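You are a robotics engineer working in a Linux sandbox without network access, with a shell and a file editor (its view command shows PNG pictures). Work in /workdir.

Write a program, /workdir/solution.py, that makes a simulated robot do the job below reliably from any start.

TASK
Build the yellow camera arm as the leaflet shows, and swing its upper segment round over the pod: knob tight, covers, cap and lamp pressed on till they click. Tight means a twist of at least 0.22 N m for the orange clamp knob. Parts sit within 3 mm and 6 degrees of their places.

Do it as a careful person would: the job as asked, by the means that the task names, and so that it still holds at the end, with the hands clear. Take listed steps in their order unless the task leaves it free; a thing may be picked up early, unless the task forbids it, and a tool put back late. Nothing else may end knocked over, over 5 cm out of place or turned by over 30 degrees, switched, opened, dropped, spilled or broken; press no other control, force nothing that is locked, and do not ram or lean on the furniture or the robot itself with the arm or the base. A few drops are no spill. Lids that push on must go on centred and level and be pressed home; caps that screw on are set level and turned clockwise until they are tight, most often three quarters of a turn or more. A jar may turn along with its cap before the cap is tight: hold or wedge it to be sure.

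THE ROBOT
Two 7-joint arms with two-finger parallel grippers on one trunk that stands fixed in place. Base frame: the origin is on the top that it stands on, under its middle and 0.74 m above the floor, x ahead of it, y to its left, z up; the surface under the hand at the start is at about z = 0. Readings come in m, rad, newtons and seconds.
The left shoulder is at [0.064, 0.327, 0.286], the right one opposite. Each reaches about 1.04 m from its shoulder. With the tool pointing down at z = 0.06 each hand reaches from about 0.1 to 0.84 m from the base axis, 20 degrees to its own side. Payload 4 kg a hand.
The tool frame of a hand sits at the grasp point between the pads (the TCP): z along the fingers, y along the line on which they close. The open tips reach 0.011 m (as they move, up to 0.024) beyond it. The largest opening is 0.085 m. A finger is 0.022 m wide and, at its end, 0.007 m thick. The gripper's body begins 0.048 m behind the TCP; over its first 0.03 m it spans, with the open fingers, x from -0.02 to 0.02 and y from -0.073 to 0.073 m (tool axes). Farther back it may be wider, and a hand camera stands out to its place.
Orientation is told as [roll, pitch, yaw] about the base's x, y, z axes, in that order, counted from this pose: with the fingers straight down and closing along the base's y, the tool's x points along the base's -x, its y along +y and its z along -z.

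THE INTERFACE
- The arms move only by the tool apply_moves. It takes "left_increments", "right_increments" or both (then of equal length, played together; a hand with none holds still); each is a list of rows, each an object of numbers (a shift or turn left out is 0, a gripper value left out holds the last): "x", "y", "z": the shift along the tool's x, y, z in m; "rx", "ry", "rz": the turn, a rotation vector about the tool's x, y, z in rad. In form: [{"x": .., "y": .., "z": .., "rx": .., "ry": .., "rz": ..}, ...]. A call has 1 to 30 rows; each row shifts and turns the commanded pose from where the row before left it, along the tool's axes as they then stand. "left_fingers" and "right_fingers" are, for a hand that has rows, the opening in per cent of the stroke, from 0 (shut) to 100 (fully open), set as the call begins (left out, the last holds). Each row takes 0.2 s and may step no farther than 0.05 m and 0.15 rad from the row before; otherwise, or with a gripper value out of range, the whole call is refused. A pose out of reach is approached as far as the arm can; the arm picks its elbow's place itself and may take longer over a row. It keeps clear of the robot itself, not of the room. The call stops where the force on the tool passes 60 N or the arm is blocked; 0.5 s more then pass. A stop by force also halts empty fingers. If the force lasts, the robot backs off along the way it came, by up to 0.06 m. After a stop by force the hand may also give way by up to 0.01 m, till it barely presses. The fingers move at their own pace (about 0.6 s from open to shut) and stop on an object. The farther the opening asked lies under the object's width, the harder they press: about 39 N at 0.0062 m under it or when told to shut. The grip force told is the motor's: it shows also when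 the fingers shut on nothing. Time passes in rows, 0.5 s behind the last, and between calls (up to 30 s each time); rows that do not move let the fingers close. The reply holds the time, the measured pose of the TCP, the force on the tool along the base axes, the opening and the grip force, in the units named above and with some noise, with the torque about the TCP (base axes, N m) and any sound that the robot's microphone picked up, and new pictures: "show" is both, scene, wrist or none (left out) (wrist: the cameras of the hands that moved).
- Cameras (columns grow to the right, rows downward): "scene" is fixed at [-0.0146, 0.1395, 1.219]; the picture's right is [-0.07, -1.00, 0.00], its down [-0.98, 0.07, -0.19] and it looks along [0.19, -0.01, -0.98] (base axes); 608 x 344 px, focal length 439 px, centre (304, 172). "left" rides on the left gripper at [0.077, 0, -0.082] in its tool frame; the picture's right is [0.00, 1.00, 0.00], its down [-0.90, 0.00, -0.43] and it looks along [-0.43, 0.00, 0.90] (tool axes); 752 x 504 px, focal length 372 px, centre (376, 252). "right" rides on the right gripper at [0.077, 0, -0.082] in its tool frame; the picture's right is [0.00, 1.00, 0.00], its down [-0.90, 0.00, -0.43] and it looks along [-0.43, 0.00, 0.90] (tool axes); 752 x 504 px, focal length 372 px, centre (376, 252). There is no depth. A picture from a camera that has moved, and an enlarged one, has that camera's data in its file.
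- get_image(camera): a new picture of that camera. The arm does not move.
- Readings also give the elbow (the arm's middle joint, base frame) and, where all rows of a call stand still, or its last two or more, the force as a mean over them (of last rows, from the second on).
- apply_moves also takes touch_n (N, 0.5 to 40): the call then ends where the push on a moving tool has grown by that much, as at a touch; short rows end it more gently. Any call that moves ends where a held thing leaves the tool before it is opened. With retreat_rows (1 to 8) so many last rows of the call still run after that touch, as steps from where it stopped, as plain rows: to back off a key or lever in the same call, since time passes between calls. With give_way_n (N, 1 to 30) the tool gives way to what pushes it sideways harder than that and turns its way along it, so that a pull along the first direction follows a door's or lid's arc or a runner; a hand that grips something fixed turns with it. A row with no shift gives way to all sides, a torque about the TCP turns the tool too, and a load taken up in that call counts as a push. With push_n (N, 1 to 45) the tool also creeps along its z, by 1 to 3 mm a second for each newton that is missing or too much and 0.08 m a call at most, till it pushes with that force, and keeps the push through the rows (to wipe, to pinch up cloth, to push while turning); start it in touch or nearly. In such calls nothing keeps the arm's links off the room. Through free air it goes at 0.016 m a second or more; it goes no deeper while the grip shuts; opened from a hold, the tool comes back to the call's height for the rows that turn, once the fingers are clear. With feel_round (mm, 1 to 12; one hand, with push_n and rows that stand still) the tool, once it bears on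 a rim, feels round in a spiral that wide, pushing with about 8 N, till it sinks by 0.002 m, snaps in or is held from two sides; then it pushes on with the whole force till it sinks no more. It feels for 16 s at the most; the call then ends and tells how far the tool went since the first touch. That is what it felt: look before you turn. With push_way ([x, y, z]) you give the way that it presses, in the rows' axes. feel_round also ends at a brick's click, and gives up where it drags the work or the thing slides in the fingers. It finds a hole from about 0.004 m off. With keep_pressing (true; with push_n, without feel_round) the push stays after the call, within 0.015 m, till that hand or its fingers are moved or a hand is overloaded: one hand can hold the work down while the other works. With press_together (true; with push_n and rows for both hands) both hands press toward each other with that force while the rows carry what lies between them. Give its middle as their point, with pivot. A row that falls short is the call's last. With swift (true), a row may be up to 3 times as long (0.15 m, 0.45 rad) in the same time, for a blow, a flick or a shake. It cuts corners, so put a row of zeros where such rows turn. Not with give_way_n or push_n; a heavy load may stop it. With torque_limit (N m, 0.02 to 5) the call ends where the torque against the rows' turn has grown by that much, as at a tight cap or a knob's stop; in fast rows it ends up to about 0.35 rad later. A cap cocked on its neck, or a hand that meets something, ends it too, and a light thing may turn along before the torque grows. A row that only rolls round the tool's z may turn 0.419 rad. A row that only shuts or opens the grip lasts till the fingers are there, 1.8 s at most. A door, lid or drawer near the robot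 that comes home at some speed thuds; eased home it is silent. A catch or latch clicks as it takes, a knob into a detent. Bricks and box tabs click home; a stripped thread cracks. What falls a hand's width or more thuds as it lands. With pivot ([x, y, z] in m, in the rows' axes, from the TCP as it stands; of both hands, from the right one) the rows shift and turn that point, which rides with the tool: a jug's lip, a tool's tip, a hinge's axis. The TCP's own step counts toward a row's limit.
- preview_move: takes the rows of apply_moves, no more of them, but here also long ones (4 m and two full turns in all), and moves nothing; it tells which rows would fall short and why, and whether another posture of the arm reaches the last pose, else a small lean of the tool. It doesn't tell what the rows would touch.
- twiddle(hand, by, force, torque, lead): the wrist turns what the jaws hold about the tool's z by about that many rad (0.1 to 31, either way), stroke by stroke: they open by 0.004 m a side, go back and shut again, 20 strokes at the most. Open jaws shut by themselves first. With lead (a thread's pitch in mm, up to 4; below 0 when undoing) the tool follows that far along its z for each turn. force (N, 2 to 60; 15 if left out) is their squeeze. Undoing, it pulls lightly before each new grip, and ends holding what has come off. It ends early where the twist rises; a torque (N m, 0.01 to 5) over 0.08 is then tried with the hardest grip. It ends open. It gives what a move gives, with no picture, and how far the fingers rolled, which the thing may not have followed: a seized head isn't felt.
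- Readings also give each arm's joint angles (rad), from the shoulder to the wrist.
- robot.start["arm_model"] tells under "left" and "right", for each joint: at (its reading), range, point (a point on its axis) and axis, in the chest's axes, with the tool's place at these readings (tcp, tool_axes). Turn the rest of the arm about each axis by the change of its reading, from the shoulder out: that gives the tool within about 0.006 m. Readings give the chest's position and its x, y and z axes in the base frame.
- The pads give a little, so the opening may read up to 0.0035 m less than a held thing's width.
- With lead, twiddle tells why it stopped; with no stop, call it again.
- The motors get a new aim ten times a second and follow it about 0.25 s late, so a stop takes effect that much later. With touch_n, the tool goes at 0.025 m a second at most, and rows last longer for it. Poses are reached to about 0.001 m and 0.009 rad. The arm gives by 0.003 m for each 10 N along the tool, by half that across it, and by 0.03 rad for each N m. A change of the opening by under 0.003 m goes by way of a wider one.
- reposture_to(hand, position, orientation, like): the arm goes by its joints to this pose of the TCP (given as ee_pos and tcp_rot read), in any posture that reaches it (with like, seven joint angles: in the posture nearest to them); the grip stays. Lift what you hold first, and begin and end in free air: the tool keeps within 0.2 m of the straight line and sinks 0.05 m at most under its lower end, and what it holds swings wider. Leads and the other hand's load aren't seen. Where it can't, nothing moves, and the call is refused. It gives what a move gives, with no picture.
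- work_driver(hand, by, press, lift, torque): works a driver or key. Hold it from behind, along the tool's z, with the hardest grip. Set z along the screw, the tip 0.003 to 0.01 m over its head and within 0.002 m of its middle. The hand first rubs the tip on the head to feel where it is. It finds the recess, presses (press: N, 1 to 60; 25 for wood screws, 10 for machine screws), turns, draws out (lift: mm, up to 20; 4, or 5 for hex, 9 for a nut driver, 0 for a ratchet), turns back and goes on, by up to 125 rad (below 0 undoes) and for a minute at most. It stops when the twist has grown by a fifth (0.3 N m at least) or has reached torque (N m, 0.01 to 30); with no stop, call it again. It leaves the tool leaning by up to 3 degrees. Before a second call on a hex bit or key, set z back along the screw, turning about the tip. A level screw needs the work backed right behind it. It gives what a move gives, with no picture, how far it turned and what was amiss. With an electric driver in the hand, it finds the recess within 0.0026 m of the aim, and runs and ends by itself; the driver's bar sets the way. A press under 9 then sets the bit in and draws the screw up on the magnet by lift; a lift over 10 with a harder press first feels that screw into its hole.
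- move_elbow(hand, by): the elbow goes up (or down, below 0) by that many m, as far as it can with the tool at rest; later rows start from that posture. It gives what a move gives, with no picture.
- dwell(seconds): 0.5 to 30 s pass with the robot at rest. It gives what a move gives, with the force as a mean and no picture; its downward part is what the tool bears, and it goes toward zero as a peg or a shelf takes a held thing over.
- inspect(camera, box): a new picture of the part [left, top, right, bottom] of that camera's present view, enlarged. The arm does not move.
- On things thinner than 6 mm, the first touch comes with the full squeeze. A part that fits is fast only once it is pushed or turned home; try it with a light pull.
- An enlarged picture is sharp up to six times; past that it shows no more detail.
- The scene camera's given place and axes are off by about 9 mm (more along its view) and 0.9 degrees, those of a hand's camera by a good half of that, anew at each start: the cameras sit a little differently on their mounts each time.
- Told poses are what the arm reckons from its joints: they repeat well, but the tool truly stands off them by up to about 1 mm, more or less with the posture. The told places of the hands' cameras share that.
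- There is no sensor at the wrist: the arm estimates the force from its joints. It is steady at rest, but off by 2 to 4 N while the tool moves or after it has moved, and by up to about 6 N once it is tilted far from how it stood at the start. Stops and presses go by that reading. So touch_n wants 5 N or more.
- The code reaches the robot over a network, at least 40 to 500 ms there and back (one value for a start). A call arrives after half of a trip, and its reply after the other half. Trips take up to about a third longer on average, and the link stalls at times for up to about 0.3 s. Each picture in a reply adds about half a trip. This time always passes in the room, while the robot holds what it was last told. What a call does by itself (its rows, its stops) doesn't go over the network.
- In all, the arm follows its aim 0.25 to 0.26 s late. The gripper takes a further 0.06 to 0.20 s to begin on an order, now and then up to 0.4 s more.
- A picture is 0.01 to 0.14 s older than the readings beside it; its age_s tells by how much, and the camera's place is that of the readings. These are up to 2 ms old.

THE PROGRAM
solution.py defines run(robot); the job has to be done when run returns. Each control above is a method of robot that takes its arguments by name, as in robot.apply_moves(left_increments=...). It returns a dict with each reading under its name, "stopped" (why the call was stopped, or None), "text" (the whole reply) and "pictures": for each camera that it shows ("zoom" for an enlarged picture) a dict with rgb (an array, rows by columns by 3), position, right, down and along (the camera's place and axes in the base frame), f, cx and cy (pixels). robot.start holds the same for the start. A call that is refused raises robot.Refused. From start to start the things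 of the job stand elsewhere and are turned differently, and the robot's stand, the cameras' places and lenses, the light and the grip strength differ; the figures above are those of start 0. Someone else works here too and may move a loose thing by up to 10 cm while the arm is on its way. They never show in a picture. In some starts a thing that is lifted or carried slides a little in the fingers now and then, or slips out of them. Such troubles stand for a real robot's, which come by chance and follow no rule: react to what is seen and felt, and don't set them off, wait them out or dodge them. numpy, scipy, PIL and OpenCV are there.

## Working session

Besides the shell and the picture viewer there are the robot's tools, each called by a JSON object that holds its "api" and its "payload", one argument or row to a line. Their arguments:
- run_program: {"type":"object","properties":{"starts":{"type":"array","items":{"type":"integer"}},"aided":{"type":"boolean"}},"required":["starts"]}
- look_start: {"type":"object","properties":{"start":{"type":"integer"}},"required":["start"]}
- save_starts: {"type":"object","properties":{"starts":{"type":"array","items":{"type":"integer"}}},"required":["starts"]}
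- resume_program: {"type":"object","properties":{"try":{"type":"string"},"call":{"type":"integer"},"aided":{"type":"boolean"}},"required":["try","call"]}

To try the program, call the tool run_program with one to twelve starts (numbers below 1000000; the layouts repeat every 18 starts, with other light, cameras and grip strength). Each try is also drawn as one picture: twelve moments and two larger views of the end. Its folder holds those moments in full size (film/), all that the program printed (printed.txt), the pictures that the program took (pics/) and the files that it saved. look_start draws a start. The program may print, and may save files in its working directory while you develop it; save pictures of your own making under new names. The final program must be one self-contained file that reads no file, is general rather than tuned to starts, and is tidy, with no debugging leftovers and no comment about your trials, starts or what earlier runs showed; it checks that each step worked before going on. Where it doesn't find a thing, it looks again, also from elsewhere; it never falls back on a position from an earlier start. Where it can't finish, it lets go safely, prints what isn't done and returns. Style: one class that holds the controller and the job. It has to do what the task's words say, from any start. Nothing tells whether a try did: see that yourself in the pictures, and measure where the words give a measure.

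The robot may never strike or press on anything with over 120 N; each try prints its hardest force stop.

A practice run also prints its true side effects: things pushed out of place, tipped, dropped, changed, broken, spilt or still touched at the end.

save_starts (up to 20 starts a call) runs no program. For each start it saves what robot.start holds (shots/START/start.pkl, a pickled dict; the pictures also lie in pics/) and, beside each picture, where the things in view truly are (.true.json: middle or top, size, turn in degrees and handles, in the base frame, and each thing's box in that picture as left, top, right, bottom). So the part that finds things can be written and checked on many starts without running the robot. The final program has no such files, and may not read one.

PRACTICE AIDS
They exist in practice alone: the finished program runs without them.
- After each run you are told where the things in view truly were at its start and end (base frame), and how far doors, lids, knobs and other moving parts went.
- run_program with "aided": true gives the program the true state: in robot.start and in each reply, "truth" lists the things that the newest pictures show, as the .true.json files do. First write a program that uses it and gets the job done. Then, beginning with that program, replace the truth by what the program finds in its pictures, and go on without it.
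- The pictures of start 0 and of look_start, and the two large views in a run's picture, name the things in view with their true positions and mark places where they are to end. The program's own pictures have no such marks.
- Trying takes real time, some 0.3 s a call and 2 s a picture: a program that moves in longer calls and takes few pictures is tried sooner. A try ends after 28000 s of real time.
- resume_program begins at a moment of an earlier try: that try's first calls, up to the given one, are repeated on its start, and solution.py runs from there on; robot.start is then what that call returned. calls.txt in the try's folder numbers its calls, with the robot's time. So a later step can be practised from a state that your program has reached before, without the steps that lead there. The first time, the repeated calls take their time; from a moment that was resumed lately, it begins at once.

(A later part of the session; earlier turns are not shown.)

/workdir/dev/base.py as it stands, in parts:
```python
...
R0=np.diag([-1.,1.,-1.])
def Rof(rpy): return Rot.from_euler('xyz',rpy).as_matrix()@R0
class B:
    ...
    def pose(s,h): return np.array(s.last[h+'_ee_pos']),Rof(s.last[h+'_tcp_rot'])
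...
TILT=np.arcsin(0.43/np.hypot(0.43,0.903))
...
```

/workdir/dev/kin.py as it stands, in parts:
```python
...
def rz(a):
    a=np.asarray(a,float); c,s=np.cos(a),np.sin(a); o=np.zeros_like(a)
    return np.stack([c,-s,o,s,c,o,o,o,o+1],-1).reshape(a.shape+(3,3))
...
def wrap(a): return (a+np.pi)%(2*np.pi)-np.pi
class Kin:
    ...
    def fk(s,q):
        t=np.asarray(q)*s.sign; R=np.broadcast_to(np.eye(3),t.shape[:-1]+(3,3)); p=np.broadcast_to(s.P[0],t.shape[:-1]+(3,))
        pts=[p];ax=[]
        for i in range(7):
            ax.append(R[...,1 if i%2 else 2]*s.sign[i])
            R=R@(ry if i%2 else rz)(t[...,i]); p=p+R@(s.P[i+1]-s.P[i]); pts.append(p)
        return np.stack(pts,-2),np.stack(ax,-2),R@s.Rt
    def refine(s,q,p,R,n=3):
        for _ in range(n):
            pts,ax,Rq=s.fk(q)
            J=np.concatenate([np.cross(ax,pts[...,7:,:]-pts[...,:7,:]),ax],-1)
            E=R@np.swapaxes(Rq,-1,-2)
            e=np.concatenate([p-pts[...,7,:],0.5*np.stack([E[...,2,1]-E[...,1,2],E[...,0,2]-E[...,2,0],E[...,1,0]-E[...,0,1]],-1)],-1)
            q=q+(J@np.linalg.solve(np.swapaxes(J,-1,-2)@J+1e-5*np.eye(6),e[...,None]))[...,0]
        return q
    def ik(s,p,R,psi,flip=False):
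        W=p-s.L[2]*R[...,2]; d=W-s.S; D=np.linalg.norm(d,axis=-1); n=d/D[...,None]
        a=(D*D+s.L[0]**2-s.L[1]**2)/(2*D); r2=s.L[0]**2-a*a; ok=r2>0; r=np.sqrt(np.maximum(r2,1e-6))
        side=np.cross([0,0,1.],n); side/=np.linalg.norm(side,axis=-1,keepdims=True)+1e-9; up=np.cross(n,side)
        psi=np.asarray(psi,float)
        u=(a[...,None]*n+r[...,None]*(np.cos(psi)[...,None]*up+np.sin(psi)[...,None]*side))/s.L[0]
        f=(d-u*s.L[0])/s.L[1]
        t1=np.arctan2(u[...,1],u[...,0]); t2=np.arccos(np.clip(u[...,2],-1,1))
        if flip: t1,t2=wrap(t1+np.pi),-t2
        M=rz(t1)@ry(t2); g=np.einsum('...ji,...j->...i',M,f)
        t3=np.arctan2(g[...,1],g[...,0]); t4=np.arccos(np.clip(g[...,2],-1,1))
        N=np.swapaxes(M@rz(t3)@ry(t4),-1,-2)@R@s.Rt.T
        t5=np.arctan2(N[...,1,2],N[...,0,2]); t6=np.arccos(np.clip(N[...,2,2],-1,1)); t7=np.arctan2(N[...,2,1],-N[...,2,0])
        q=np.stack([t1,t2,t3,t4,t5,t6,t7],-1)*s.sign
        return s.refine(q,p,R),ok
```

```bash
cd /workdir; ls -la --time-style=full-iso runs/*/data.pkl runs/0{08,09,10,11}*/solution.py| awk '{print $7,$9}'; cut -c1-200 runs/008*/printed.txt
```

```text
12:24:36.245512331 runs/008_start0/solution.py
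12:24:36.374146103 runs/008_start14/solution.py
12:24:36.516836595 runs/008_start5/solution.py
12:24:33.273644698 runs/008_start9/solution.py
rep 7.7
rep 9.3
left 12  dt 3.3 [-3.153  0.253 -3.069  1.71  -0.02   1.242  0.088] [ 3.348 -0.515  3.207  0.     0.079  0.004 -0.144] None ["left joints allow a turn about the tool's z of: [4.189, -4.189]", "right jo
right 12  dt 3.3 [ 3.131  0.253  3.214  1.709 -0.019  1.242  0.087] [-5.129  0.121 -5.626 -0.011  0.45   0.069 -0.506] None ["left joints allow a turn about the tool's z of: [4.189, -4.189]", "right j
left 37  dt 0.9 [ 1.931  0.253 -3.069  1.71  -0.02   1.242  0.088] [-1.043 -0.33   2.247 -0.003  0.078  0.004 -0.13 ] None ["left hand out of reach, approached as far as the arm can: row 1 (row 1: the
right 37  dt 0.9 [ 1.931  0.253  3.214  1.709 -0.019  1.242  0.087] [-2.99   0.203 -4.252 -0.02   0.504  0.135 -0.558] None ["left hand out of reach, approached as far as the arm can: row 1 (row 1: th
left 11 swift dt 2.7 [ 0.831  0.253  3.214  1.71  -0.02   1.242  0.088] [-0.976 -0.195 -2.959 -0.028  0.144  0.013 -0.201] None ["right hand out of reach, approached as far as the arm can: row 6 (row 
right 11 swift dt 2.7 [ 0.831  0.253 -3.069  1.709 -0.019  1.242  0.087] [-0.993  0.073  0.943 -0.002  0.201  0.062 -0.22 ] None ["right hand out of reach, approached as far as the arm can: row 6 (row
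left 6 swift dt 4.1 [-3.153  0.253 -3.069  1.71  -0.02   1.242  0.088] [ 3.101 -0.506  3.038  0.002  0.004 -0.005 -0.067] None ["left joints allow a turn about the tool's z of: [4.189, -4.189]", "righ
right 6 swift dt 4.1 [ 3.131  0.253  3.214  1.709 -0.019  1.242  0.087] [-3.388 -0.506 -3.385 -0.002 -0.061  0.001  0.004] None ["left joints allow a turn about the tool's z of: [4.189, -4.189]", "rig
left 42  dt 1.6 [-2.158  0.206  3.209  1.677 -0.024  1.228  0.089] [ 1.31  -0.304 -2.141  0.018  0.017  0.008 -0.058] None ["right hand out of reach, approached as far as the arm can: row 1 (row 1: th
right 42  dt 1.6 [ 2.125  0.206 -3.074  1.676 -0.024  1.228  0.088] [-1.71  -0.342  1.927  0.019 -0.079  0.018  0.05 ] None ["right hand out of reach, approached as far as the arm can: row 1 (row 1: t
left 19 swift dt 5.7 [ 2.125  0.206  3.209  1.677 -0.024  1.228  0.089] [-2.518 -0.391 -2.684  0.007  0.251  0.025 -0.323] None ["right hand out of reach, approached as far as the arm can: row 16 (row
right 19 swift dt 5.7 [-2.158  0.206  3.209  1.676 -0.024  1.228  0.088] [-0.249 -0.581 -2.16   0.02   0.616  0.18  -0.697] None ["right hand out of reach, approached as far as the arm can: row 16 (ro
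left 21  dt 5.9 [-1.285  0.246  0.001  1.758 -0.001  0.967  1.238] [ 0.521  0.032  0.667  0.012 -0.226  0.03   0.223] None ["left joints allow a turn about the tool's z of: [1.745, -5.411]", "right jo
right 21  dt 5.9 [-1.827  0.567  0.     0.922 -0.     1.68   0.269] [ 0.124  0.002  0.267  0.001 -0.141  0.013  0.087] None ["left joints allow a turn about the tool's z of: [1.745, -5.411]", "right j
left 3 swift dt 2.1 [-1.879  0.289  0.001  1.326 -0.001  1.446  0.918] [ 0.649  0.085  0.985  0.027 -0.332  0.05   0.302] None ["left joints allow a turn about the tool's z of: [1.92, -4.887]", "right
right 3 swift dt 2.1 [-1.649  0.789  0.     0.738  0.     1.869  0.515] [ 0.059 -0.004  0.164  0.006 -0.098  0.     0.054] None ["left joints allow a turn about the tool's z of: [1.92, -4.887]", "righ
left 9  dt 2.6 [-1.578  0.349  0.001  1.516 -0.     1.284 -0.489] [ 0.756  0.204  1.24   0.03  -0.529  0.142  0.515] None ["left joints allow a turn about the tool's z of: [3.491, -3.491]", "right joi
right 9  dt 2.6 [-1.47   0.382  0.     1.58  -0.001  0.908  1.099] [-0.021 -0.002 -0.028  0.001  0.011 -0.002 -0.008] None ["left joints allow a turn about the tool's z of: [3.491, -3.491]", "right jo
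left 4 swift dt 2.3 [-1.05   0.5    0.     1.028  0.     1.798 -0.889] [ 0.53   0.165  1.176  0.021 -0.532  0.131  0.449] None ["left joints allow a turn about the tool's z of: [3.84, -2.793]", "right
right 4 swift dt 2.3 [-1.297  0.985  0.     0.434  0.     2.023 -0.509] [ 0.056 -0.002  0.283  0.008 -0.216  0.007  0.067] None ["left joints allow a turn about the tool's z of: [3.84, -2.793]", "righ
left 15  dt 3.7 [-1.393  0.391  0.001  1.103 -0.     1.644  1.409] [ 0.4    0.038  0.704  0.019 -0.279  0.032  0.23 ] None ["left joints allow a turn about the tool's z of: [1.571, -5.061]", "right jo
right 15  dt 3.7 [-1.018  0.314  0.001  1.221 -0.     1.619  0.979] [-0.052  0.002 -0.085 -0.001  0.03   0.001 -0.016] None ["left joints allow a turn about the tool's z of: [1.571, -5.061]", "right j
left 6 swift dt 2.6 [-1.299  0.161  0.001  1.577 -0.001  1.248 -0.826] [ 1.03   0.427  1.73   0.025 -0.676  0.267  0.685] None ["left joints allow a turn about the tool's z of: [3.665, -3.316]", "righ
right 6 swift dt 2.6 [-1.245  0.198  0.001  1.731 -0.001  1.096  0.971] [ 0.004 -0.001  0.013 -0.003 -0.009  0.007  0.008] None ["left joints allow a turn about the tool's z of: [3.665, -3.316]", "rig
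left 47  dt 0.9 [ 1.393  0.162 -3.076  2.036 -0.012  1.04  -0.255] [ 0.324  0.114  3.696 -0.163 -0.625  0.435  0.45 ] None ["left hand out of reach, approached as far as the arm can: row 1 (row 1: the
right 47  dt 0.9 [-1.688  0.067  0.002  1.621  0.     1.52  -0.822] [ 0.409  0.052  0.244  0.058 -0.035 -0.192  0.839] None ["left hand out of reach, approached as far as the arm can: row 1 (row 1: th
left 12 swift dt 4.7 [-1.793  0.624  0.     0.865  0.001  1.921 -0.707] [ 0.428  0.144  1.15   0.029 -0.598  0.13   0.431] None ["left joints allow a turn about the tool's z of: [3.665, -2.793]", "rig
right 12 swift dt 4.7 [-1.057  0.573  0.     1.091 -0.     1.52  -0.276] [ 0.062  0.001  0.12   0.002 -0.063  0.005  0.042] None ["left joints allow a turn about the tool's z of: [3.665, -2.793]", "ri
left 6 swift dt 2.6 [-0.803  0.188  0.001  1.845 -0.     1.109  0.004] [ 0.578  0.021  0.699  0.019 -0.148  0.012  0.178] None ["left joints allow a turn about the tool's z of: [2.967, -4.363]", "righ
right 6 swift dt 2.6 [-0.803  0.188  0.001  1.844 -0.     1.11   0.004] [-0.03   0.004 -0.038 -0.004  0.01   0.002 -0.014] None ["left joints allow a turn about the tool's z of: [2.967, -4.363]", "rig
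Traceback (most recent call last):
  File "solution.py", line 152, in run
    zoomf('left'); zoomf('right')
    ~~~~~^^^^^^^^
  File "solution.py", line 138, in zoomf
    r=robot.inspect(camera=h,box=[110,150,642,504]); pics.append((h,r['pictures']['zoom'],b.pose(h),r[h+'_width'],r[h+'_joint angles']))
                                                                                                    ~^^^^^^^^^^^^
KeyError: 'left_width'
rep 8.1
rep 9.799999999999999
left 13  dt 3.7 [-3.152  0.253 -3.069  1.709 -0.019  1.242  0.087] [ 3.316 -0.517  3.186  0.008  0.071 -0.005 -0.138] None ["left joints allow a turn about the tool's z of: [4.189, -4.189]", "right jo
right 13  dt 3.7 [ 3.131  0.253  3.214  1.709 -0.019  1.243  0.087] [-5.119  0.115 -5.61  -0.02   0.443  0.071 -0.499] None ["left joints allow a turn about the tool's z of: [4.189, -4.189]", "right j
left 37  dt 1.7 [ 1.931  0.253 -3.069  1.709 -0.019  1.242  0.087] [-1.126 -0.543  2.495  0.199 -0.154 -0.186  0.091] stopped in row 4 (right hand): the arm was blocked (hand on the other arm); the co
right 37  dt 1.7 [ 1.931  0.253 -3.069  1.709 -0.019  1.243  0.087] [-3.06   0.136  0.167  0.094  0.239  0.066 -0.319] stopped in row 4 (right hand): the arm was blocked (hand on the other arm); the c
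left 7 swift dt 1.8 [ 0.831  0.253 -3.069  1.709 -0.019  1.242  0.087] [ 0.012 -0.494  2.303  0.159 -0.049 -0.123  0.032] None ["left hand out of reach, approached as far as the arm can: row 1 (row 1:
right 7 swift dt 1.8 [ 0.831  0.253 -3.069  1.709 -0.019  1.243  0.087] [-1.822  0.114  0.116  0.063  0.127  0.071 -0.176] None ["left hand out of reach, approached as far as the arm can: row 1 (row 1
left 6 swift dt 2.6 [-3.152  0.253 -3.069  1.709 -0.019  1.242  0.087] [ 3.901 -0.426  2.31   0.246  0.118 -0.211 -0.129] stopped in row 2 (right hand): the arm was blocked (hand on the other arm); th
right 6 swift dt 2.6 [ 3.131  0.253  3.214  1.709 -0.019  1.243  0.087] [-4.128  0.091 -5.862  0.106  0.132  0.045 -0.003] stopped in row 2 (right hand): the arm was blocked (hand on the other arm); t
left 23  dt 1.3 [-2.158  0.206 -3.074  1.676 -0.024  1.228  0.088] [ 2.902 -0.361  2.341  0.272  0.092 -0.183 -0.112] None ['left hand out of reach, approached as far as the arm can: row 1 (row 1: the
right 23  dt 1.3 [ 2.125  0.206  3.209  1.676 -0.024  1.228  0.088] [-3.127  0.129 -5.832  0.137  0.137  0.062 -0.004] None ['left hand out of reach, approached as far as the arm can: row 1 (row 1: th
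left 7 swift dt 2.2 [ 2.125  0.206  3.209  1.676 -0.024  1.228  0.088] [-1.561 -0.323 -3.715  0.212  0.16  -0.174 -0.118] stopped in row 3 (left hand): the force on the tool passed its limit at 64 N (
right 7 swift dt 2.2 [-2.158  0.206 -3.074  1.676 -0.024  1.228  0.088] [1.132 0.11  0.568 0.09  0.504 0.053 0.011] stopped in row 3 (left hand): the force on the tool passed its limit at 64 N (the re
left 30  dt 2.4 [ 1.856  0.015 -3.099  1.878 -0.005  1.211  0.462] [-1.191 -0.135  2.568  0.04  -0.042 -0.192 -0.301] stopped in row 4 (right hand): the arm was blocked (hand on the other arm); the co
right 30  dt 2.4 [-1.413  0.46   0.     1.44  -0.     1.16  -0.503] [ 0.308 -0.099 -2.442  0.338  0.208  0.119  0.512] stopped in row 4 (right hand): the arm was blocked (hand on the other arm); the c
left 9 swift dt 3.9 [-1.564  0.214  0.001  1.427  0.001  1.746  0.037] [ 0.656  0.051  0.896  0.018 -0.193  0.02   0.251] None ["left joints allow a turn about the tool's z of: [2.967, -4.014]", "righ
right 9 swift dt 3.9 [-1.584  0.534  0.     1.055 -0.     1.54   0.842] [-0.474  0.234 -1.204 -0.036  0.738  0.184 -0.463] None ["left joints allow a turn about the tool's z of: [2.967, -4.014]", "rig
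left 15  dt 4.8 [-1.448  0.479  0.     1.039 -0.001  1.413 -0.84 ] [ 0.476  0.104  0.981  0.022 -0.551  0.107  0.35 ] None ["left joints allow a turn about the tool's z of: [3.84, -2.793]", "right joi
right 15  dt 4.8 [-1.241  0.283  0.001  1.651  0.     1.417 -1.194] [-0.581  0.115 -0.828 -0.023  0.244  0.035 -0.295] None ["left joints allow a turn about the tool's z of: [3.84, -2.793]", "right jo
left 3 swift dt 2.5 [-1.906  0.326  0.     1.511 -0.001  1.025 -0.387] [ 0.691  0.121  1.047  0.027 -0.505  0.101  0.422] None ["left joints allow a turn about the tool's z of: [3.316, -3.491]", "righ
right 3 swift dt 2.5 [-1.891  0.215  0.001  1.723  0.     1.398 -1.185] [-0.476  0.057 -0.603 -0.018  0.129  0.009 -0.155] None ["left joints allow a turn about the tool's z of: [3.316, -3.491]", "rig
left 9  dt 4.5 [ 1.131  0.052  3.188  1.656 -0.022  1.251 -1.14 ] [-1.265  0.149 -1.041  0.023 -0.24   0.048  0.243] None ["left joints allow a turn about the tool's z of: [4.014, -2.967]", "right joi
right 9  dt 4.5 [-1.97   0.835  0.     0.698  0.     1.721 -1.158] [-0.138  0.031 -0.449 -0.005  0.326  0.019 -0.146] None ["left joints allow a turn about the tool's z of: [4.014, -2.967]", "right jo
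left 6 swift dt 3.8 [-1.542  0.556  0.     1.154 -0.     1.42   0.347] [-0.024  0.006 -0.047 -0.009  0.028  0.006 -0.019] None ["left joints allow a turn about the tool's z of: [3.142, -3.84]", "right
right 6 swift dt 3.8 [-1.849  0.459  0.     1.191  0.     1.646  0.354] [-0.474  0.154 -0.937 -0.023  0.428  0.077 -0.363] None ["left joints allow a turn about the tool's z of: [3.142, -3.84]", "righ
left 15  dt 4.1 [-1.308  0.469  0.     1.035  0.     1.806 -0.286] [ 0.015  0.     0.03  -0.002 -0.012  0.     0.008] None ["left joints allow a turn about the tool's z of: [3.84, -3.316]", "right joi
right 15  dt 4.1 [-1.128  0.23   0.001  1.53  -0.001  1.222  1.562] [-0.835  0.388 -1.478 -0.029  0.711  0.223 -0.63 ] None ["left joints allow a turn about the tool's z of: [3.84, -3.316]", "right jo
left 3 swift dt 2.1 [-1.923  0.933  0.     0.378  0.     2.044 -0.842] [ 0.05  -0.006  0.286  0.015 -0.225  0.003  0.062] None ["left joints allow a turn about the tool's z of: [4.014, -2.269]", "righ
right 3 swift dt 2.1 [-1.403  0.378  0.     1.367 -0.001  1.276  1.455] [-0.669  0.332 -1.337 -0.032  0.746  0.227 -0.57 ] None ["left joints allow a turn about the tool's z of: [4.014, -2.269]", "rig
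left 5 swift dt 3.1 [-0.802  0.188  0.001  1.844 -0.     1.11   0.004] [-0.223  0.016 -0.273 -0.006  0.066  0.    -0.076] None ["left joints allow a turn about the tool's z of: [4.363, -3.142]", "righ
right 5 swift dt 3.1 [-0.803  0.188  0.001  1.844 -0.     1.11   0.004] [-0.391  0.027 -0.472 -0.006  0.108 -0.003 -0.119] None ["left joints allow a turn about the tool's z of: [4.363, -3.142]", "rig
Traceback (most recent call last):
  File "solution.py", line 152, in run
    zoomf('left'); zoomf('right')
    ~~~~~^^^^^^^^
  File "solution.py", line 138, in zoomf
    r=robot.inspect(camera=h,box=[110,150,642,504]); pics.append((h,r['pictures']['zoom'],b.pose(h),r[h+'_width'],r[h+'_joint angles']))
                                                                                                    ~^^^^^^^^^^^^
KeyError: 'left_width'
rep 8.2
rep 9.8
left 12  dt 1.7 [-3.153  0.253 -3.069  1.708 -0.019  1.243  0.087] [ 3.551 -0.37   3.097  0.025  0.169  0.007 -0.246] stopped in row 5 (right hand): the force on the tool passed its limit at 60 N (the
right 12  dt 1.7 [ 3.131  0.253  3.214  1.708 -0.02   1.243  0.088] [-5.798 -0.3   -5.72   0.023 -0.275  0.054  0.352] stopped in row 5 (right hand): the force on the tool passed its limit at 60 N (th
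left 37  dt 1.7 [ 1.931  0.253  3.214  1.708 -0.019  1.243  0.087] [-1.807 -0.253 -2.9    0.001  0.113  0.008 -0.181] None ["right hand out of reach, approached as far as the arm can: row 1 (row 1: th
right 37  dt 1.7 [ 1.931  0.253 -3.069  1.708 -0.02   1.243  0.088] [-3.146 -0.202  0.352  0.011 -0.189  0.045  0.242] None ["right hand out of reach, approached as far as the arm can: row 1 (row 1: t
left 11 swift dt 4.6 [ 0.831  0.253 -3.069  1.708 -0.019  1.243  0.087] [ 0.649 -0.483  4.233  0.116  0.379 -0.068 -0.485] stopped in row 2 (left hand): the force on the tool passed its limit at 69 N 
right 11 swift dt 4.6 [ 0.831  0.253 -3.069  1.708 -0.02   1.243  0.088] [-2.047 -0.202  0.353  0.011 -0.189  0.045  0.244] stopped in row 2 (left hand): the force on the tool passed its limit at 69 N
left 6 swift dt 3.8 [-3.153  0.253 -3.069  1.708 -0.019  1.243  0.087] [ 4.492 -0.705  3.813 -0.017  0.546  0.195 -0.668] None ["left joints allow a turn about the tool's z of: [4.189, -2.967]", "righ
right 6 swift dt 3.8 [ 3.131  0.253  3.214  1.708 -0.02   1.243  0.088] [-4.929  0.176 -5.563 -0.019  0.556  0.129 -0.633] None ["left joints allow a turn about the tool's z of: [4.189, -2.967]", "rig
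left 38  dt 0.9 [-2.158  0.206 -3.074  1.675 -0.024  1.229  0.089] [ 3.516 -0.379  3.378  0.039  0.567  0.244 -0.702] None ["right hand out of reach, approached as far as the arm can: row 1 (row 1: th
right 38  dt 0.9 [ 2.125  0.206 -3.074  1.675 -0.024  1.229  0.089] [-2.783  0.112  0.274  0.021  0.219  0.054 -0.251] None ["right hand out of reach, approached as far as the arm can: row 1 (row 1: t
left 5 swift dt 2.0 [ 2.125  0.206  3.209  1.675 -0.024  1.229  0.089] [-0.966 -0.267 -2.631  0.021  0.41   0.178 -0.515] None ["right hand out of reach, approached as far as the arm can: row 1 (row 1
right 5 swift dt 2.0 [-2.158  0.206 -3.074  1.675 -0.024  1.229  0.089] [ 1.47   0.11   0.322  0.016  0.251  0.063 -0.283] None ["right hand out of reach, approached as far as the arm can: row 1 (row 
left 28  dt 2.6 [-1.503  0.563  0.     1.222 -0.     1.347  0.337] [ 2.557 -0.652  0.73   0.553  0.459 -0.108 -0.742] stopped in row 8 (left hand): the force on the tool passed its limit at 64 N (the 
right 28  dt 2.6 [-1.322  0.362  0.001  1.296 -0.     1.507 -0.219] [ 0.42  -0.06  -2.15   0.306  0.122 -0.172  0.079] stopped in row 8 (left hand): the force on the tool passed its limit at 64 N (the
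left 7 swift dt 4.2 [-1.86   0.407  0.001  1.066  0.     1.836 -1.004] [ 0.621  0.188  1.308  0.006 -0.496  0.15   0.475] None ["left joints allow a turn about the tool's z of: [4.014, -2.618]", "righ
right 7 swift dt 4.2 [-1.664  0.243  0.001  1.705  0.     1.274  0.009] [-0.774  0.214 -1.132 -0.021  0.398  0.079 -0.438] None ["left joints allow a turn about the tool's z of: [4.014, -2.618]", "rig
left 14  dt 4.3 [ 2.081  0.063  3.19   1.849 -0.015  1.161 -0.271] [-1.988 -0.232 -2.221  0.029  0.198  0.012 -0.282] None ["left joints allow a turn about the tool's z of: [4.712, -2.618]", "right jo
right 14  dt 4.3 [-1.204  0.379  0.001  1.136 -0.     1.578 -1.13 ] [-0.48   0.117 -0.874 -0.015  0.382  0.052 -0.287] None ["left joints allow a turn about the tool's z of: [4.712, -2.618]", "right j
left 4 swift dt 3.4 [-1.368  0.624  0.     0.747  0.     1.855  1.321] [ 0.089  0.001  0.244  0.007 -0.143  0.004  0.077] None ["left joints allow a turn about the tool's z of: [1.745, -4.712]", "righ
right 4 swift dt 3.4 [-1.547  0.729  0.     0.663  0.     1.816  0.371] [-0.268  0.135 -1.025 -0.024  0.723  0.106 -0.301] None ["left joints allow a turn about the tool's z of: [1.745, -4.712]", "rig
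left 15  dt 4.5 [-1.011  0.397  0.001  1.273  0.     1.589 -1.124] [ 0.419  0.039  0.669  0.02  -0.232  0.027  0.227] None ["left joints allow a turn about the tool's z of: [4.363, -2.793]", "right jo
right 15  dt 4.5 [-1.013  0.299  0.001  1.235  0.     1.734 -0.237] [-0.624  0.198 -1.127 -0.024  0.407  0.076 -0.402] None ["left joints allow a turn about the tool's z of: [4.363, -2.793]", "right j
left 3 swift dt 3.1 [-1.726  0.725  0.     0.892 -0.     1.547  0.809] [-0.285  0.109 -0.794 -0.019  0.548  0.081 -0.299] None ["left joints allow a turn about the tool's z of: [2.793, -3.84]", "right
right 3 swift dt 3.1 [-1.574  0.474  0.     1.198 -0.001  1.318  0.785] [-0.552  0.263 -1.22  -0.022  0.753  0.192 -0.504] None ["left joints allow a turn about the tool's z of: [2.793, -3.84]", "righ
left 16  dt 4.8 [-1.67   0.546  0.     1.246 -0.     1.227 -1.357] [-0.199  0.028 -0.347 -0.007  0.206  0.009 -0.137] None ["left joints allow a turn about the tool's z of: [5.061, -1.745]", "right jo
right 16  dt 4.8 [-1.677  0.454  0.     1.222 -0.     1.481  0.367] [-0.541  0.22  -1.115 -0.021  0.592  0.13  -0.447] None ["left joints allow a turn about the tool's z of: [5.061, -1.745]", "right j
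left 6 swift dt 2.8 [-1.069  0.54   0.     0.857  0.     1.943  0.561] [-0.353  0.135 -0.946 -0.026  0.487  0.078 -0.334] None ["left joints allow a turn about the tool's z of: [2.793, -3.665]", "righ
right 6 swift dt 2.8 [-1.927  0.425  0.001  1.123 -0.     1.634  1.427] [-0.578  0.298 -1.359 -0.022  0.705  0.185 -0.537] None ["left joints allow a turn about the tool's z of: [2.793, -3.665]", "rig
left 5 swift dt 3.0 [-0.803  0.187  0.001  1.844 -0.     1.111  0.004] [-0.789  0.16  -1.032 -0.029  0.323  0.05  -0.351] None ["left joints allow a turn about the tool's z of: [4.363, -2.967]", "righ
right 5 swift dt 3.0 [-0.803  0.187  0.001  1.844 -0.     1.111  0.004] [-0.469  0.045 -0.57  -0.015  0.136  0.01  -0.147] None ["left joints allow a turn about the tool's z of: [4.363, -2.967]", "rig
Traceback (most recent call last):
  File "solution.py", line 152, in run
    zoomf('left'); zoomf('right')
    ~~~~~^^^^^^^^
  File "solution.py", line 138, in zoomf
    r=robot.inspect(camera=h,box=[110,150,642,504]); pics.append((h,r['pictures']['zoom'],b.pose(h),r[h+'_width'],r[h+'_joint angles']))
                                                                                                    ~^^^^^^^^^^^^
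KeyError: 'left_width'
rep 7.8
rep 8.100000000000001
left 7  dt 2.0 [-3.153  0.253 -3.069  1.708 -0.02   1.243  0.087] [ 3.385 -0.351  3.209  0.05  -0.02  -0.007 -0.057] stopped in row 7 (left hand): the force on the tool passed its limit at 60 N (the r
right 7  dt 2.0 [ 3.131  0.253  3.214  1.709 -0.019  1.243  0.087] [-2.78  -0.321 -3.071 -0.021  0.15   0.007 -0.225] stopped in row 7 (left hand): the force on the tool passed its limit at 60 N (the 
left 36  dt 1.1 [ 1.931  0.253 -3.069  1.708 -0.02   1.243  0.087] [-0.978 -0.265  2.39   0.041 -0.039 -0.004 -0.01 ] None ["left hand out of reach, approached as far as the arm can: row 1 (row 1: the
right 36  dt 1.1 [ 1.931  0.253  3.214  1.709 -0.019  1.243  0.087] [-1.83  -0.229 -2.837 -0.023  0.136  0.008 -0.207] None ["left hand out of reach, approached as far as the arm can: row 1 (row 1: th
left 11 swift dt 1.0 [ 0.831  0.253 -3.069  1.708 -0.02   1.243  0.087] [ 0.122 -0.265  2.39   0.041 -0.039 -0.004 -0.012] None ["left hand out of reach, approached as far as the arm can: row 1 (row 1
right 11 swift dt 1.0 [ 0.831  0.253 -3.069  1.709 -0.019  1.243  0.087] [-0.55  -0.206  3.251 -0.021  0.117  0.012 -0.181] None ["left hand out of reach, approached as far as the arm can: row 1 (row 
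left 5 swift dt 1.9 [-3.153  0.253 -3.069  1.708 -0.02   1.243  0.087] [ 3.307 -0.515  3.134  0.008  0.072  0.005 -0.174] None ["left joints allow a turn about the tool's z of: [4.189, -4.189]", "righ
right 5 swift dt 1.9 [ 3.131  0.253  3.214  1.709 -0.019  1.243  0.087] [-2.757 -0.531 -2.961  0.012  0.139  0.001 -0.213] None ["left joints allow a turn about the tool's z of: [4.189, -4.189]", "rig
left 42  dt 1.3 [-2.158  0.206  3.209  1.675 -0.024  1.229  0.089] [ 2.135 -0.604 -3.228  0.184  0.083 -0.129 -0.41 ] stopped in row 4 (left hand): the force on the tool passed its limit at 71 N (the 
right 42  dt 1.3 [ 2.125  0.206 -3.074  1.676 -0.024  1.229  0.089] [-1.61  -0.461  3.044  0.041  0.13   0.007 -0.209] stopped in row 4 (left hand): the force on the tool passed its limit at 71 N (the
left 14 swift dt 2.2 [ 2.125  0.206 -3.074  1.675 -0.024  1.229  0.089] [-1.504 -0.501  2.142  0.112 -0.056 -0.072 -0.157] None ["left hand out of reach, approached as far as the arm can: row 5 (row 5
right 14 swift dt 2.2 [-2.158  0.206 -3.074  1.676 -0.024  1.229  0.089] [ 2.748 -0.255  2.868  0.04   0.19   0.024 -0.265] None ["left hand out of reach, approached as far as the arm can: row 5 (row 
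left 31  dt 0.8 [-1.873  0.292  0.001  1.247 -0.     1.565  1.014] [ 1.856 -0.419 -0.015  0.406 -0.185 -0.24  -0.634] None ["left joints allow a turn about the tool's z of: [2.618, -3.491]", "right jo
right 31  dt 0.8 [-1.183  0.34   0.001  1.222 -0.     1.55  -0.384] [ 1.197 -0.188  0.296  0.241  0.    -0.142  0.194] None ["left joints allow a turn about the tool's z of: [2.618, -3.491]", "right j
left 4 swift dt 1.0 [-1.217  0.047  0.002  1.683 -0.     1.383  0.066] [ 1.179 -0.192 -0.009 -0.016 -0.204 -0.069  0.215] stopped in row 2 (left hand): the force on the tool passed its limit at 60 N (
right 4 swift dt 1.0 [-0.95   0.653  0.     0.649 -0.     1.845 -1.018] [ 0.933 -0.466  0.335  0.759 -0.003 -0.41   0.76 ] stopped in row 2 (left hand): the force on the tool passed its limit at 60 N 
left 42  dt 1.5 [-1.584  0.22   0.001  1.42  -0.001  1.229 -1.219] [ 1.57  -0.407 -0.156  0.32   0.036 -0.102  1.015] stopped in row 4 (left hand): the force on the tool passed its limit at 67 N (the 
right 42  dt 1.5 [ 1.498  0.053 -3.096  1.679 -0.006  1.415  0.475] [-1.165  0.219  3.084 -0.36  -0.01   0.048 -0.531] stopped in row 4 (left hand): the force on the tool passed its limit at 67 N (the
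left 5 swift dt 1.0 [-1.343  0.442  0.     1.128 -0.     1.558  0.421] [ 1.327 -0.613 -0.136  0.593  0.014 -0.399 -0.603] stopped in row 2 (left hand): the force on the tool passed its limit at 63 N (
right 5 swift dt 1.0 [-0.939  0.428  0.     1.217  0.     1.57  -0.212] [ 1.213 -0.152  0.023  0.101 -0.014 -0.097  0.149] stopped in row 2 (left hand): the force on the tool passed its limit at 63 N 
left 22  dt 1.2 [-1.793  0.888  0.     0.616  0.001  1.924  0.438] [ 1.793 -1.068 -0.18   1.133  0.1   -0.805 -0.729] stopped in row 3 (left hand): the force on the tool passed its limit at 75 N (the 
right 22  dt 1.2 [-1.6    0.233  0.001  1.425 -0.     1.485 -1.376] [ 1.802  0.038  0.076 -0.099 -0.035 -0.007  1.245] stopped in row 3 (left hand): the force on the tool passed its limit at 75 N (the
left 7 swift dt 1.2 [-1.997  0.012  0.002  1.643 -0.     1.414 -0.759] [ 1.99  -0.199 -0.229  0.111  0.182 -0.274  0.373] stopped in row 2 (left hand): the force on the tool passed its limit at 68 N (
right 7 swift dt 1.2 [-1.083  0.785  0.     0.421  0.     2.111  1.471] [ 1.235 -0.49   0.087  0.86  -0.035 -0.601 -1.502] stopped in row 2 (left hand): the force on the tool passed its limit at 68 N 
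left 15  dt 1.2 [-0.973  0.347  0.001  1.561 -0.001  1.156 -0.079] [ 0.97  -0.537 -0.233  0.223  0.216 -0.056 -0.357] stopped in row 3 (left hand): the force on the tool passed its limit at 76 N (the 
right 15  dt 1.2 [-1.467  0.359  0.001  1.443 -0.     1.401 -0.504] [ 1.516 -0.057  0.151 -0.146 -0.051  0.102  0.445] stopped in row 3 (left hand): the force on the tool passed its limit at 76 N (the
left 6 swift dt 1.1 [-1.892  0.248  0.001  1.38  -0.     1.527  1.425] [ 1.887 -0.44  -0.196  0.39   0.168 -0.393 -1.788] stopped in row 2 (left hand): the force on the tool passed its limit at 71 N (
right 6 swift dt 1.1 [-1.719  0.31   0.001  1.374 -0.     1.503 -0.702] [ 1.686 -0.017  0.208 -0.055 -0.045 -0.007  0.599] stopped in row 2 (left hand): the force on the tool passed its limit at 71 N 
left 3 swift dt 1.0 [-0.803  0.188  0.001  1.844 -0.     1.11   0.005] [ 0.798 -0.385 -0.183 -0.067  0.152  0.019 -0.358] stopped in row 2 (left hand): the force on the tool passed its limit at 65 N (
right 3 swift dt 1.0 [-0.803  0.187  0.001  1.844 -0.     1.11   0.004] [ 0.731  0.097  0.214 -0.472 -0.068  0.353 -0.083] stopped in row 2 (left hand): the force on the tool passed its limit at 65 N 
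Traceback (most recent call last):
  File "solution.py", line 152, in run
    zoomf('left'); zoomf('right')
    ~~~~~^^^^^^^^
  File "solution.py", line 138, in zoomf
    r=robot.inspect(camera=h,box=[110,150,642,504]); pics.append((h,r['pictures']['zoom'],b.pose(h),r[h+'_width'],r[h+'_joint angles']))
                                                                                                    ~^^^^^^^^^^^^
KeyError: 'left_width'ls: cannot access 'runs/*/data.pkl': No such file or directory
ls: cannot access 'runs/009*/solution.py': No such file or directory
ls: cannot access 'runs/010*/solution.py': No such file or directory
ls: cannot access 'runs/011*/solution.py': No such file or directory
```

```bash
cd /workdir; python3 - <<'E'
s=open('dev/kin.py').read()
s=s.replace("        if flip: t1,t2=wrap(t1+np.pi),-t2\n","        back=np.sum(u[...,:2]*d[...,:2],-1)<0; t1=np.where(back,wrap(t1+np.pi),t1); t2=np.where(back,-t2,t2)\n")
open('dev/kin.py','w').write(s)
E
cat dev/base.py dev/kin.py > solution.py; cat >> solution.py <<'E'
def rpy(R): return Rot.from_matrix(R@R0).as_euler('xyz')
def run(robot):
    b=B(robot); K={h:Kin(robot.start,h) for h in('left','right')}
    log=[]; pics=[]
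    def jrows(h,q0,q1,n):
        p,R=b.pose(h)
        pts,_,Rs=K[h].fk(q0+np.linspace(0,1,n+1)[1:,None]*(q1-q0))
        rows=[]
        for p1,R1 in zip(pts[:,7],Rs):
            rows.append(np.r_[R.T@(p1-p),Rot.from_matrix(R.T@R1).as_rotvec()]); p,R=p1,R1
        return np.array(rows)
    cur={}
    def goq(T,swift=False,show='none'):
        k=3 if swift else 1
        for n in range(1,200):
            rows={h:jrows(h,cur[h],q,n) for h,q in T.items()}
            if all(np.linalg.norm(r[:,:3],axis=1).max()<0.049*k and np.linalg.norm(r[:,3:],axis=1).max()<0.148*k for r in rows.values()): break
        for i in range(0,n,30):
            a={h+'_increments':[dict(zip(['x','y','z','rx','ry','rz'],map(float,x))) for x in r[i:i+30]] for h,r in rows.items()}
            if swift: a['swift']=True
            pre=b.last; b.last=robot.apply_moves(**a,show=show if i+30>=n else 'none')
            for h in T:
                log.append((h,pre[h+'_joint angles'],rows[h][i:i+30],b.last[h+'_joint angles'],swift,b.last['time']-pre['time'],b.last['text']))
        cur.update(T)
        for h,p in b.last['pictures'].items(): pics.append((h,p,b.pose(h),b.last[h+'_width'],b.last[h+'_joint angles']))
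    def sq(h,az,r,z,pitch,roll=0.):
        R=rz(az+np.pi)@Rof([0,pitch,0])@rz(roll); p=np.array([*(K[h].S[:2]+r*np.array([np.cos(az),np.sin(az)])),z])
        return K[h].ik(p,R,0.)[0]
    def zoomf(h):
        r=robot.inspect(camera=h,box=[110,150,642,504]); pics.append((h,r['pictures']['zoom'],b.pose(h),b.last[h+'_width'],b.last[h+'_joint angles']))
    for h,s in(('left',1),('right',-1)):
        q=sq(h,0,0.36,0.45,TILT); p,_,R=K[h].fk(q); cur[h]=q
        b.last=robot.reposture_to(hand=h,position=p[7].tolist(),orientation=rpy(R).tolist(),like=q.tolist())
    for az,sw in((0.05,0),(1.2,0),(2.3,1),(0,1)):
        goq({'left':sq('left',az,0.36,0.45,TILT),'right':sq('right',-az,0.36,0.45,TILT)},sw,'wrist' if len(pics)<6 else 'none')
    goq({'left':sq('left',-0.9,0.38,0.45,TILT),'right':sq('right',-0.5,0.38,0.45,TILT)},0,'wrist')
    goq({'left':sq('left',0.5,0.38,0.45,TILT),'right':sq('right',0.9,0.38,0.45,TILT)},1,'wrist')
    rng=np.random.default_rng(int(abs(robot.start['left_ee_pos'][0])*1e4))
    for i in range(10):
        goq({h:sq(h,s*rng.uniform(0.7,2.0),rng.uniform(0.33,0.6),rng.uniform(0.15,0.4),rng.uniform(-.3,.2),rng.uniform(-1.6,1.6)) for h,s in(('left',1),('right',-1))},i%2)
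    goq({h:sq(h,s*0.3,0.36,0.25,0) for h,s in(('left',1),('right',-1))},1)
    for f in (100,30):
        b.last=robot.apply_moves(left_increments=[{}],right_increments=[{}],left_fingers=f,right_fingers=f)
        zoomf('left'); zoomf('right')
    pickle.dump((log,pics),open('data.pkl','wb'))
E
```

```text
(no output)
```

{"api": "run_program", "payload": {
  "starts": [0,7],
  "aided": true
}}

```text
start 0: the program ran to its end; ended at 71 s after 25 calls; force stops 0; side effects: none; picture: runs/009_start0/film.png
truly, at the start (base frame, m): bronze thrust ring middle [0.153, 0.243, 0.004], turned 167.0 degrees; yellow jointed arm middle [0.322, -0.25, 0.025], turned -63.0 degrees; red locating pin middle [0.341, 0.431, 0.007], turned -141.0 degrees; test pod middle [0.412, -0.449, 0.022], turned -97.0 degrees; thick washer middle [0.437, 0.51, 0.004], turned -132.0 degrees; nylon sleeve middle [0.086, -0.172, 0.015], turned 97.0 degrees; round camera middle [0.166, 0.317, 0.044], turned 138.0 degrees; orange clamp knob middle [0.251, 0.262, 0.014], turned 94.0 degrees; long cable cover middle [0.267, 0.521, 0.007], turned -76.0 degrees; short cable cover middle [0.205, 0.036, 0.007], turned -1.0 degrees; grey elbow cap middle [0.253, 0.099, 0.008], turned -119.0 degrees; green signal lamp middle [0.191, -0.121, 0.013], turned 177.0 degrees; parts holder middle [0.455, 0.38, 0.013], turned -90.0 degrees; pen pot middle [0.675, 0.3, 0.049], turned -90.0 degrees; leaflet middle [0.624, -0.045, 0.133], turned -90.0 degrees; insulating tape middle [0.65, 0.43, 0.01], turned -90.0 degrees
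truly, at the end (base frame, m): bronze thrust ring middle [0.153, 0.243, 0.004], turned 167.0 degrees; yellow jointed arm middle [0.322, -0.25, 0.025], turned -63.0 degrees; red locating pin middle [0.341, 0.431, 0.007], turned -141.0 degrees; test pod middle [0.412, -0.449, 0.022], turned -97.0 degrees; thick washer middle [0.437, 0.51, 0.004], turned -132.0 degrees; nylon sleeve middle [0.086, -0.172, 0.015], turned 97.0 degrees; round camera middle [0.166, 0.317, 0.044], turned 138.0 degrees; orange clamp knob middle [0.251, 0.262, 0.014], turned 94.0 degrees; long cable cover middle [0.267, 0.521, 0.007], turned -76.0 degrees; short cable cover middle [0.205, 0.036, 0.007], turned -1.0 degrees; grey elbow cap middle [0.253, 0.099, 0.008], turned -119.0 degrees; green signal lamp middle [0.191, -0.121, 0.013], turned 177.0 degrees; camera arm upper segment middle [0.351, -0.307, 0.049], turned to 0.0 degrees (shut 0.0, open 120.0); parts holder middle [0.455, 0.38, 0.013], turned -90.0 degrees; two-way radio middle [0.67, -0.48, 0.093], turned -78.0 degrees; insulating tape middle [0.65, 0.43, 0.01], turned -90.0 degrees
truly, parts that move: camera arm upper segment turns from 0 (shut) to 120 (open) degrees: 0 at the start, 0 to 0 on the way, 0 at the end

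start 7: the program ran to its end; ended at 75 s after 25 calls; force stops 0; side effects: none; picture: runs/009_start7/film.png
truly, at the start (base frame, m): bronze thrust ring middle [0.225, 0.232, 0.004], turned 176.0 degrees; yellow jointed arm middle [0.237, -0.276, 0.025], turned -99.0 degrees; red locating pin middle [0.305, 0.329, 0.007], turned 161.0 degrees; test pod middle [0.476, -0.427, 0.022], turned -8.0 degrees; thick washer middle [0.298, 0.244, 0.004], turned -151.0 degrees; nylon sleeve middle [0.448, -0.352, 0.015], turned -6.0 degrees; round camera middle [0.33, 0.458, 0.044], turned -170.0 degrees; long cable cover middle [0.259, 0.09, 0.007], turned 86.0 degrees; short cable cover middle [0.353, -0.499, 0.007], turned 64.0 degrees; grey elbow cap middle [0.479, -0.528, 0.008], turned -92.0 degrees; green signal lamp middle [0.321, -0.226, 0.013], turned -166.0 degrees; parts holder middle [0.455, 0.28, 0.013], turned -90.0 degrees; leaflet middle [0.624, -0.145, 0.133], turned -90.0 degrees; pen pot middle [0.675, 0.2, 0.049], turned -90.0 degrees; camera arm upper segment middle [0.227, -0.338, 0.049], turned to 0.0 degrees (shut 0.0, open 120.0); insulating tape middle [0.65, 0.33, 0.01], turned -90.0 degrees
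truly, at the end (base frame, m): bronze thrust ring middle [0.225, 0.232, 0.004], turned 176.0 degrees; yellow jointed arm middle [0.237, -0.276, 0.025], turned -99.0 degrees; red locating pin middle [0.305, 0.329, 0.007], turned 161.0 degrees; test pod middle [0.476, -0.427, 0.022], turned -8.0 degrees; thick washer middle [0.298, 0.244, 0.004], turned -151.0 degrees; nylon sleeve middle [0.448, -0.352, 0.015], turned -6.0 degrees; round camera middle [0.33, 0.458, 0.044], turned -170.0 degrees; orange clamp knob middle [0.197, -0.011, 0.014], turned -162.0 degrees; long cable cover middle [0.259, 0.09, 0.007], turned 86.0 degrees; short cable cover middle [0.353, -0.499, 0.007], turned 64.0 degrees; grey elbow cap middle [0.479, -0.528, 0.008], turned -92.0 degrees; green signal lamp middle [0.321, -0.226, 0.013], turned -166.0 degrees; camera arm upper segment middle [0.227, -0.338, 0.049], turned to 0.0 degrees (shut 0.0, open 120.0); parts holder middle [0.455, 0.28, 0.013], turned -90.0 degrees; tape measure middle [0.675, -0.46, 0.033], turned -110.0 degrees; box of wood screws middle [0.66, 0.47, 0.026], turned -84.0 degrees
truly, parts that move: camera arm upper segment turns from 0 (shut) to 120 (open) degrees: 0 at the start, 0 to 0 on the way, 0 at the end
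```

```bash
cd /workdir; cat > dev/ikfit.py <<'E'
import pickle,glob,sys,numpy as np
sys.path.insert(0,'dev')
from kin import *
np.set_printoptions(precision=2,suppress=True,linewidth=170)
st=pickle.load(open('shots/0/start.pkl','rb')); K={h:Kin(st,h) for h in('left','right')}
def swivel(k,q):
    pts=k.fk(q)[0]; n=pts[5]-k.S; n/=np.linalg.norm(n); side=np.cross([0,0,1.],n); side/=np.linalg.norm(side); up=np.cross(n,side); e=pts[3]-k.S
    return np.arctan2(e@side,e@up)
def sim(k,q,rows):
    q=np.array(q); pts,_,R=k.fk(q); p=pts[7]
    for r in rows:
        for i in range(4):
            q=k.refine(q,p+R@r[:3]*(i+1)/4,R@Rot.from_rotvec(r[3:]*(i+1)/4).as_matrix(),2)
        p=p+R@r[:3]; R=R@Rot.from_rotvec(r[3:]).as_matrix()
    return q
if __name__=='__main__':
  for f in sorted(glob.glob('runs/009*/data.pkl'))[:1]:
    log,pics=pickle.load(open(f,'rb'))
    for H in('left','right'):
      for h,q0,rows,q1,sw,dt,txt in log:
        if h!=H: continue
        qs=sim(K[h],q0,rows)
        print(h[0],len(rows),int(sw),'%.1f'%dt,np.array(q1),'psi %.2f sim %.2f'%(swivel(K[h],np.array(q1)),swivel(K[h],qs)),(qs-q1)[[0,2]],'short' if 'reach' in txt else '')
E
python3 dev/ikfit.py
```

```text
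l 1 0 0.9 [ 0.02 -0.21  0.05  1.68  0.01  1.22 -0.01] psi 0.04 sim 0.04 [ 0. -0.] 
l 9 0 3.4 [-0.46 -0.26  0.51  1.68  0.23  1.26 -0.23] psi 0.29 sim 0.30 [0.01 0.  ] 
l 3 1 1.6 [-0.99 -0.42  0.78  1.69  0.51  1.36 -0.53] psi 0.67 sim 0.69 [ 0.03 -0.  ] 
l 6 1 3.0 [-0.02 -0.2  -0.02  1.69 -0.    1.22  0.01] psi 0.01 sim 0.02 [0.02 0.02] 
l 7 0 2.9 [ 0.35 -0.16 -0.42  1.62 -0.13  1.23  0.14] psi -0.12 sim -0.13 [-0.   -0.01] 
l 4 1 2.4 [-0.23 -0.17  0.21  1.64  0.07  1.22 -0.06] psi 0.09 sim 0.09 [-0.  0.] 
l 30 0 7.7 [-0.87  0.46  0.4   1.81 -0.25  0.82  1.47] psi -0.17 sim -0.17 [0.01 0.01] 
l 3 1 2.2 [-1.38  0.43  0.78  1.28 -0.3   1.52  1.18] psi -0.37 sim -0.36 [-0.01 -0.01] 
l 8 0 3.1 [-0.91  0.63  0.98  1.59 -0.52  1.27 -0.01] psi -0.56 sim -0.56 [-0.   -0.01] 
l 4 1 2.3 [-0.45  0.65  0.93  1.03 -0.44  1.85 -0.54] psi -0.61 sim -0.62 [0.   0.01] 
l 13 0 3.3 [-1.02  0.49  0.5   1.01 -0.22  1.74  1.58] psi -0.27 sim -0.27 [0.01 0.02] 
l 5 1 3.3 [-0.28  0.61  1.52  1.58 -0.65  1.47 -0.19] psi -0.83 sim -0.38 [-0.2  -0.52] 
l 16 0 3.9 [-0.31  0.35  1.75  2.08 -0.47  1.04  0.25] psi -0.50 sim -0.52 [0.01 0.02] 
l 3 1 2.7 [-1.32  0.83  1.2   0.93 -0.66  2.01 -0.24] psi -0.92 sim -0.96 [0.01 0.04] 
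l 7 0 2.9 [-1.45  0.72  1.16  0.92 -0.6   1.99 -0.24] psi -0.83 sim -0.91 [0.02 0.08] 
l 5 1 2.9 [-0.94  0.35  0.54  1.47 -0.16  1.44  0.97] psi -0.20 sim -0.30 [0.13 0.2 ] 
l 5 1 2.5 [-0.13  0.18  0.21  1.85 -0.04  1.11  0.06] psi -0.03 sim -0.03 [0.01 0.01] 
r 1 0 0.9 [ 0.01 -0.21  0.04  1.68  0.02  1.23 -0.02] psi -0.04 sim -0.04 [0. 0.] 
r 9 0 3.4 [-0.47 -0.27  0.51  1.69  0.23  1.25 -0.24] psi -0.30 sim -0.30 [0.01 0.  ] 
r 3 1 1.6 [-0.99 -0.42  0.77  1.69  0.52  1.37 -0.54] psi -0.68 sim -0.69 [0.02 0.  ] 
r 6 1 3.0 [-0.02 -0.2  -0.    1.69 -0.01  1.22  0.02] psi -0.02 sim -0.02 [0.02 0.01] 
r 7 0 2.9 [-0.23 -0.17  0.21  1.64  0.07  1.22 -0.07] psi -0.09 sim -0.09 [-0.  0.] 
r 4 1 2.4 [ 0.35 -0.17 -0.42  1.63 -0.13  1.22  0.13] psi 0.12 sim 0.12 [ 0. -0.] 
r 30 0 7.7 [-1.54  0.65  0.57  0.93 -0.33  1.71  0.47] psi 0.37 sim 0.38 [-0.    0.02] 
r 3 1 2.2 [-1.41  0.85  0.47  0.89 -0.3   1.72  0.7 ] psi 0.34 sim 0.31 [-0.01 -0.03] 
r 8 0 3.1 [-1.19  0.56  0.27  1.61 -0.2   0.82  1.26] psi 0.13 sim 0.13 [-0.  0.] 
r 4 1 2.3 [-0.99  1.02  0.6   0.71 -0.44  1.8  -0.3 ] psi 0.49 sim 0.47 [-0.01 -0.02] 
r 13 0 3.3 [-0.7   0.38  0.23  1.16 -0.08  1.67  1.06] psi 0.08 sim 0.10 [0.01 0.02] 
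r 5 1 3.3 [-0.85  0.38  0.35  1.77 -0.16  0.98  1.12] psi 0.12 sim 0.11 [-0.02 -0.03] 
r 16 0 3.9 [-0.86  0.22  0.97  1.62 -0.16  1.5  -0.61] psi 0.24 sim 0.25 [0.   0.01] 
r 3 1 2.7 [-0.64  0.68  0.5   1.18 -0.29  1.44 -0.05] psi 0.31 sim 0.32 [0.01 0.01] 
r 7 0 2.9 [-1.01  0.33  0.33  1.29 -0.08  1.74  1.18] psi 0.11 sim 0.12 [-0.    0.01] 
r 5 1 2.9 [-0.78  0.48  0.82  1.09 -0.37  1.64 -0.76] psi 0.44 sim 0.40 [-0.02 -0.06] 
r 5 1 2.5 [-0.08  0.19  0.26  1.85 -0.05  1.11  0.07] psi 0.04 sim 0.05 [0.01 0.01] 
```

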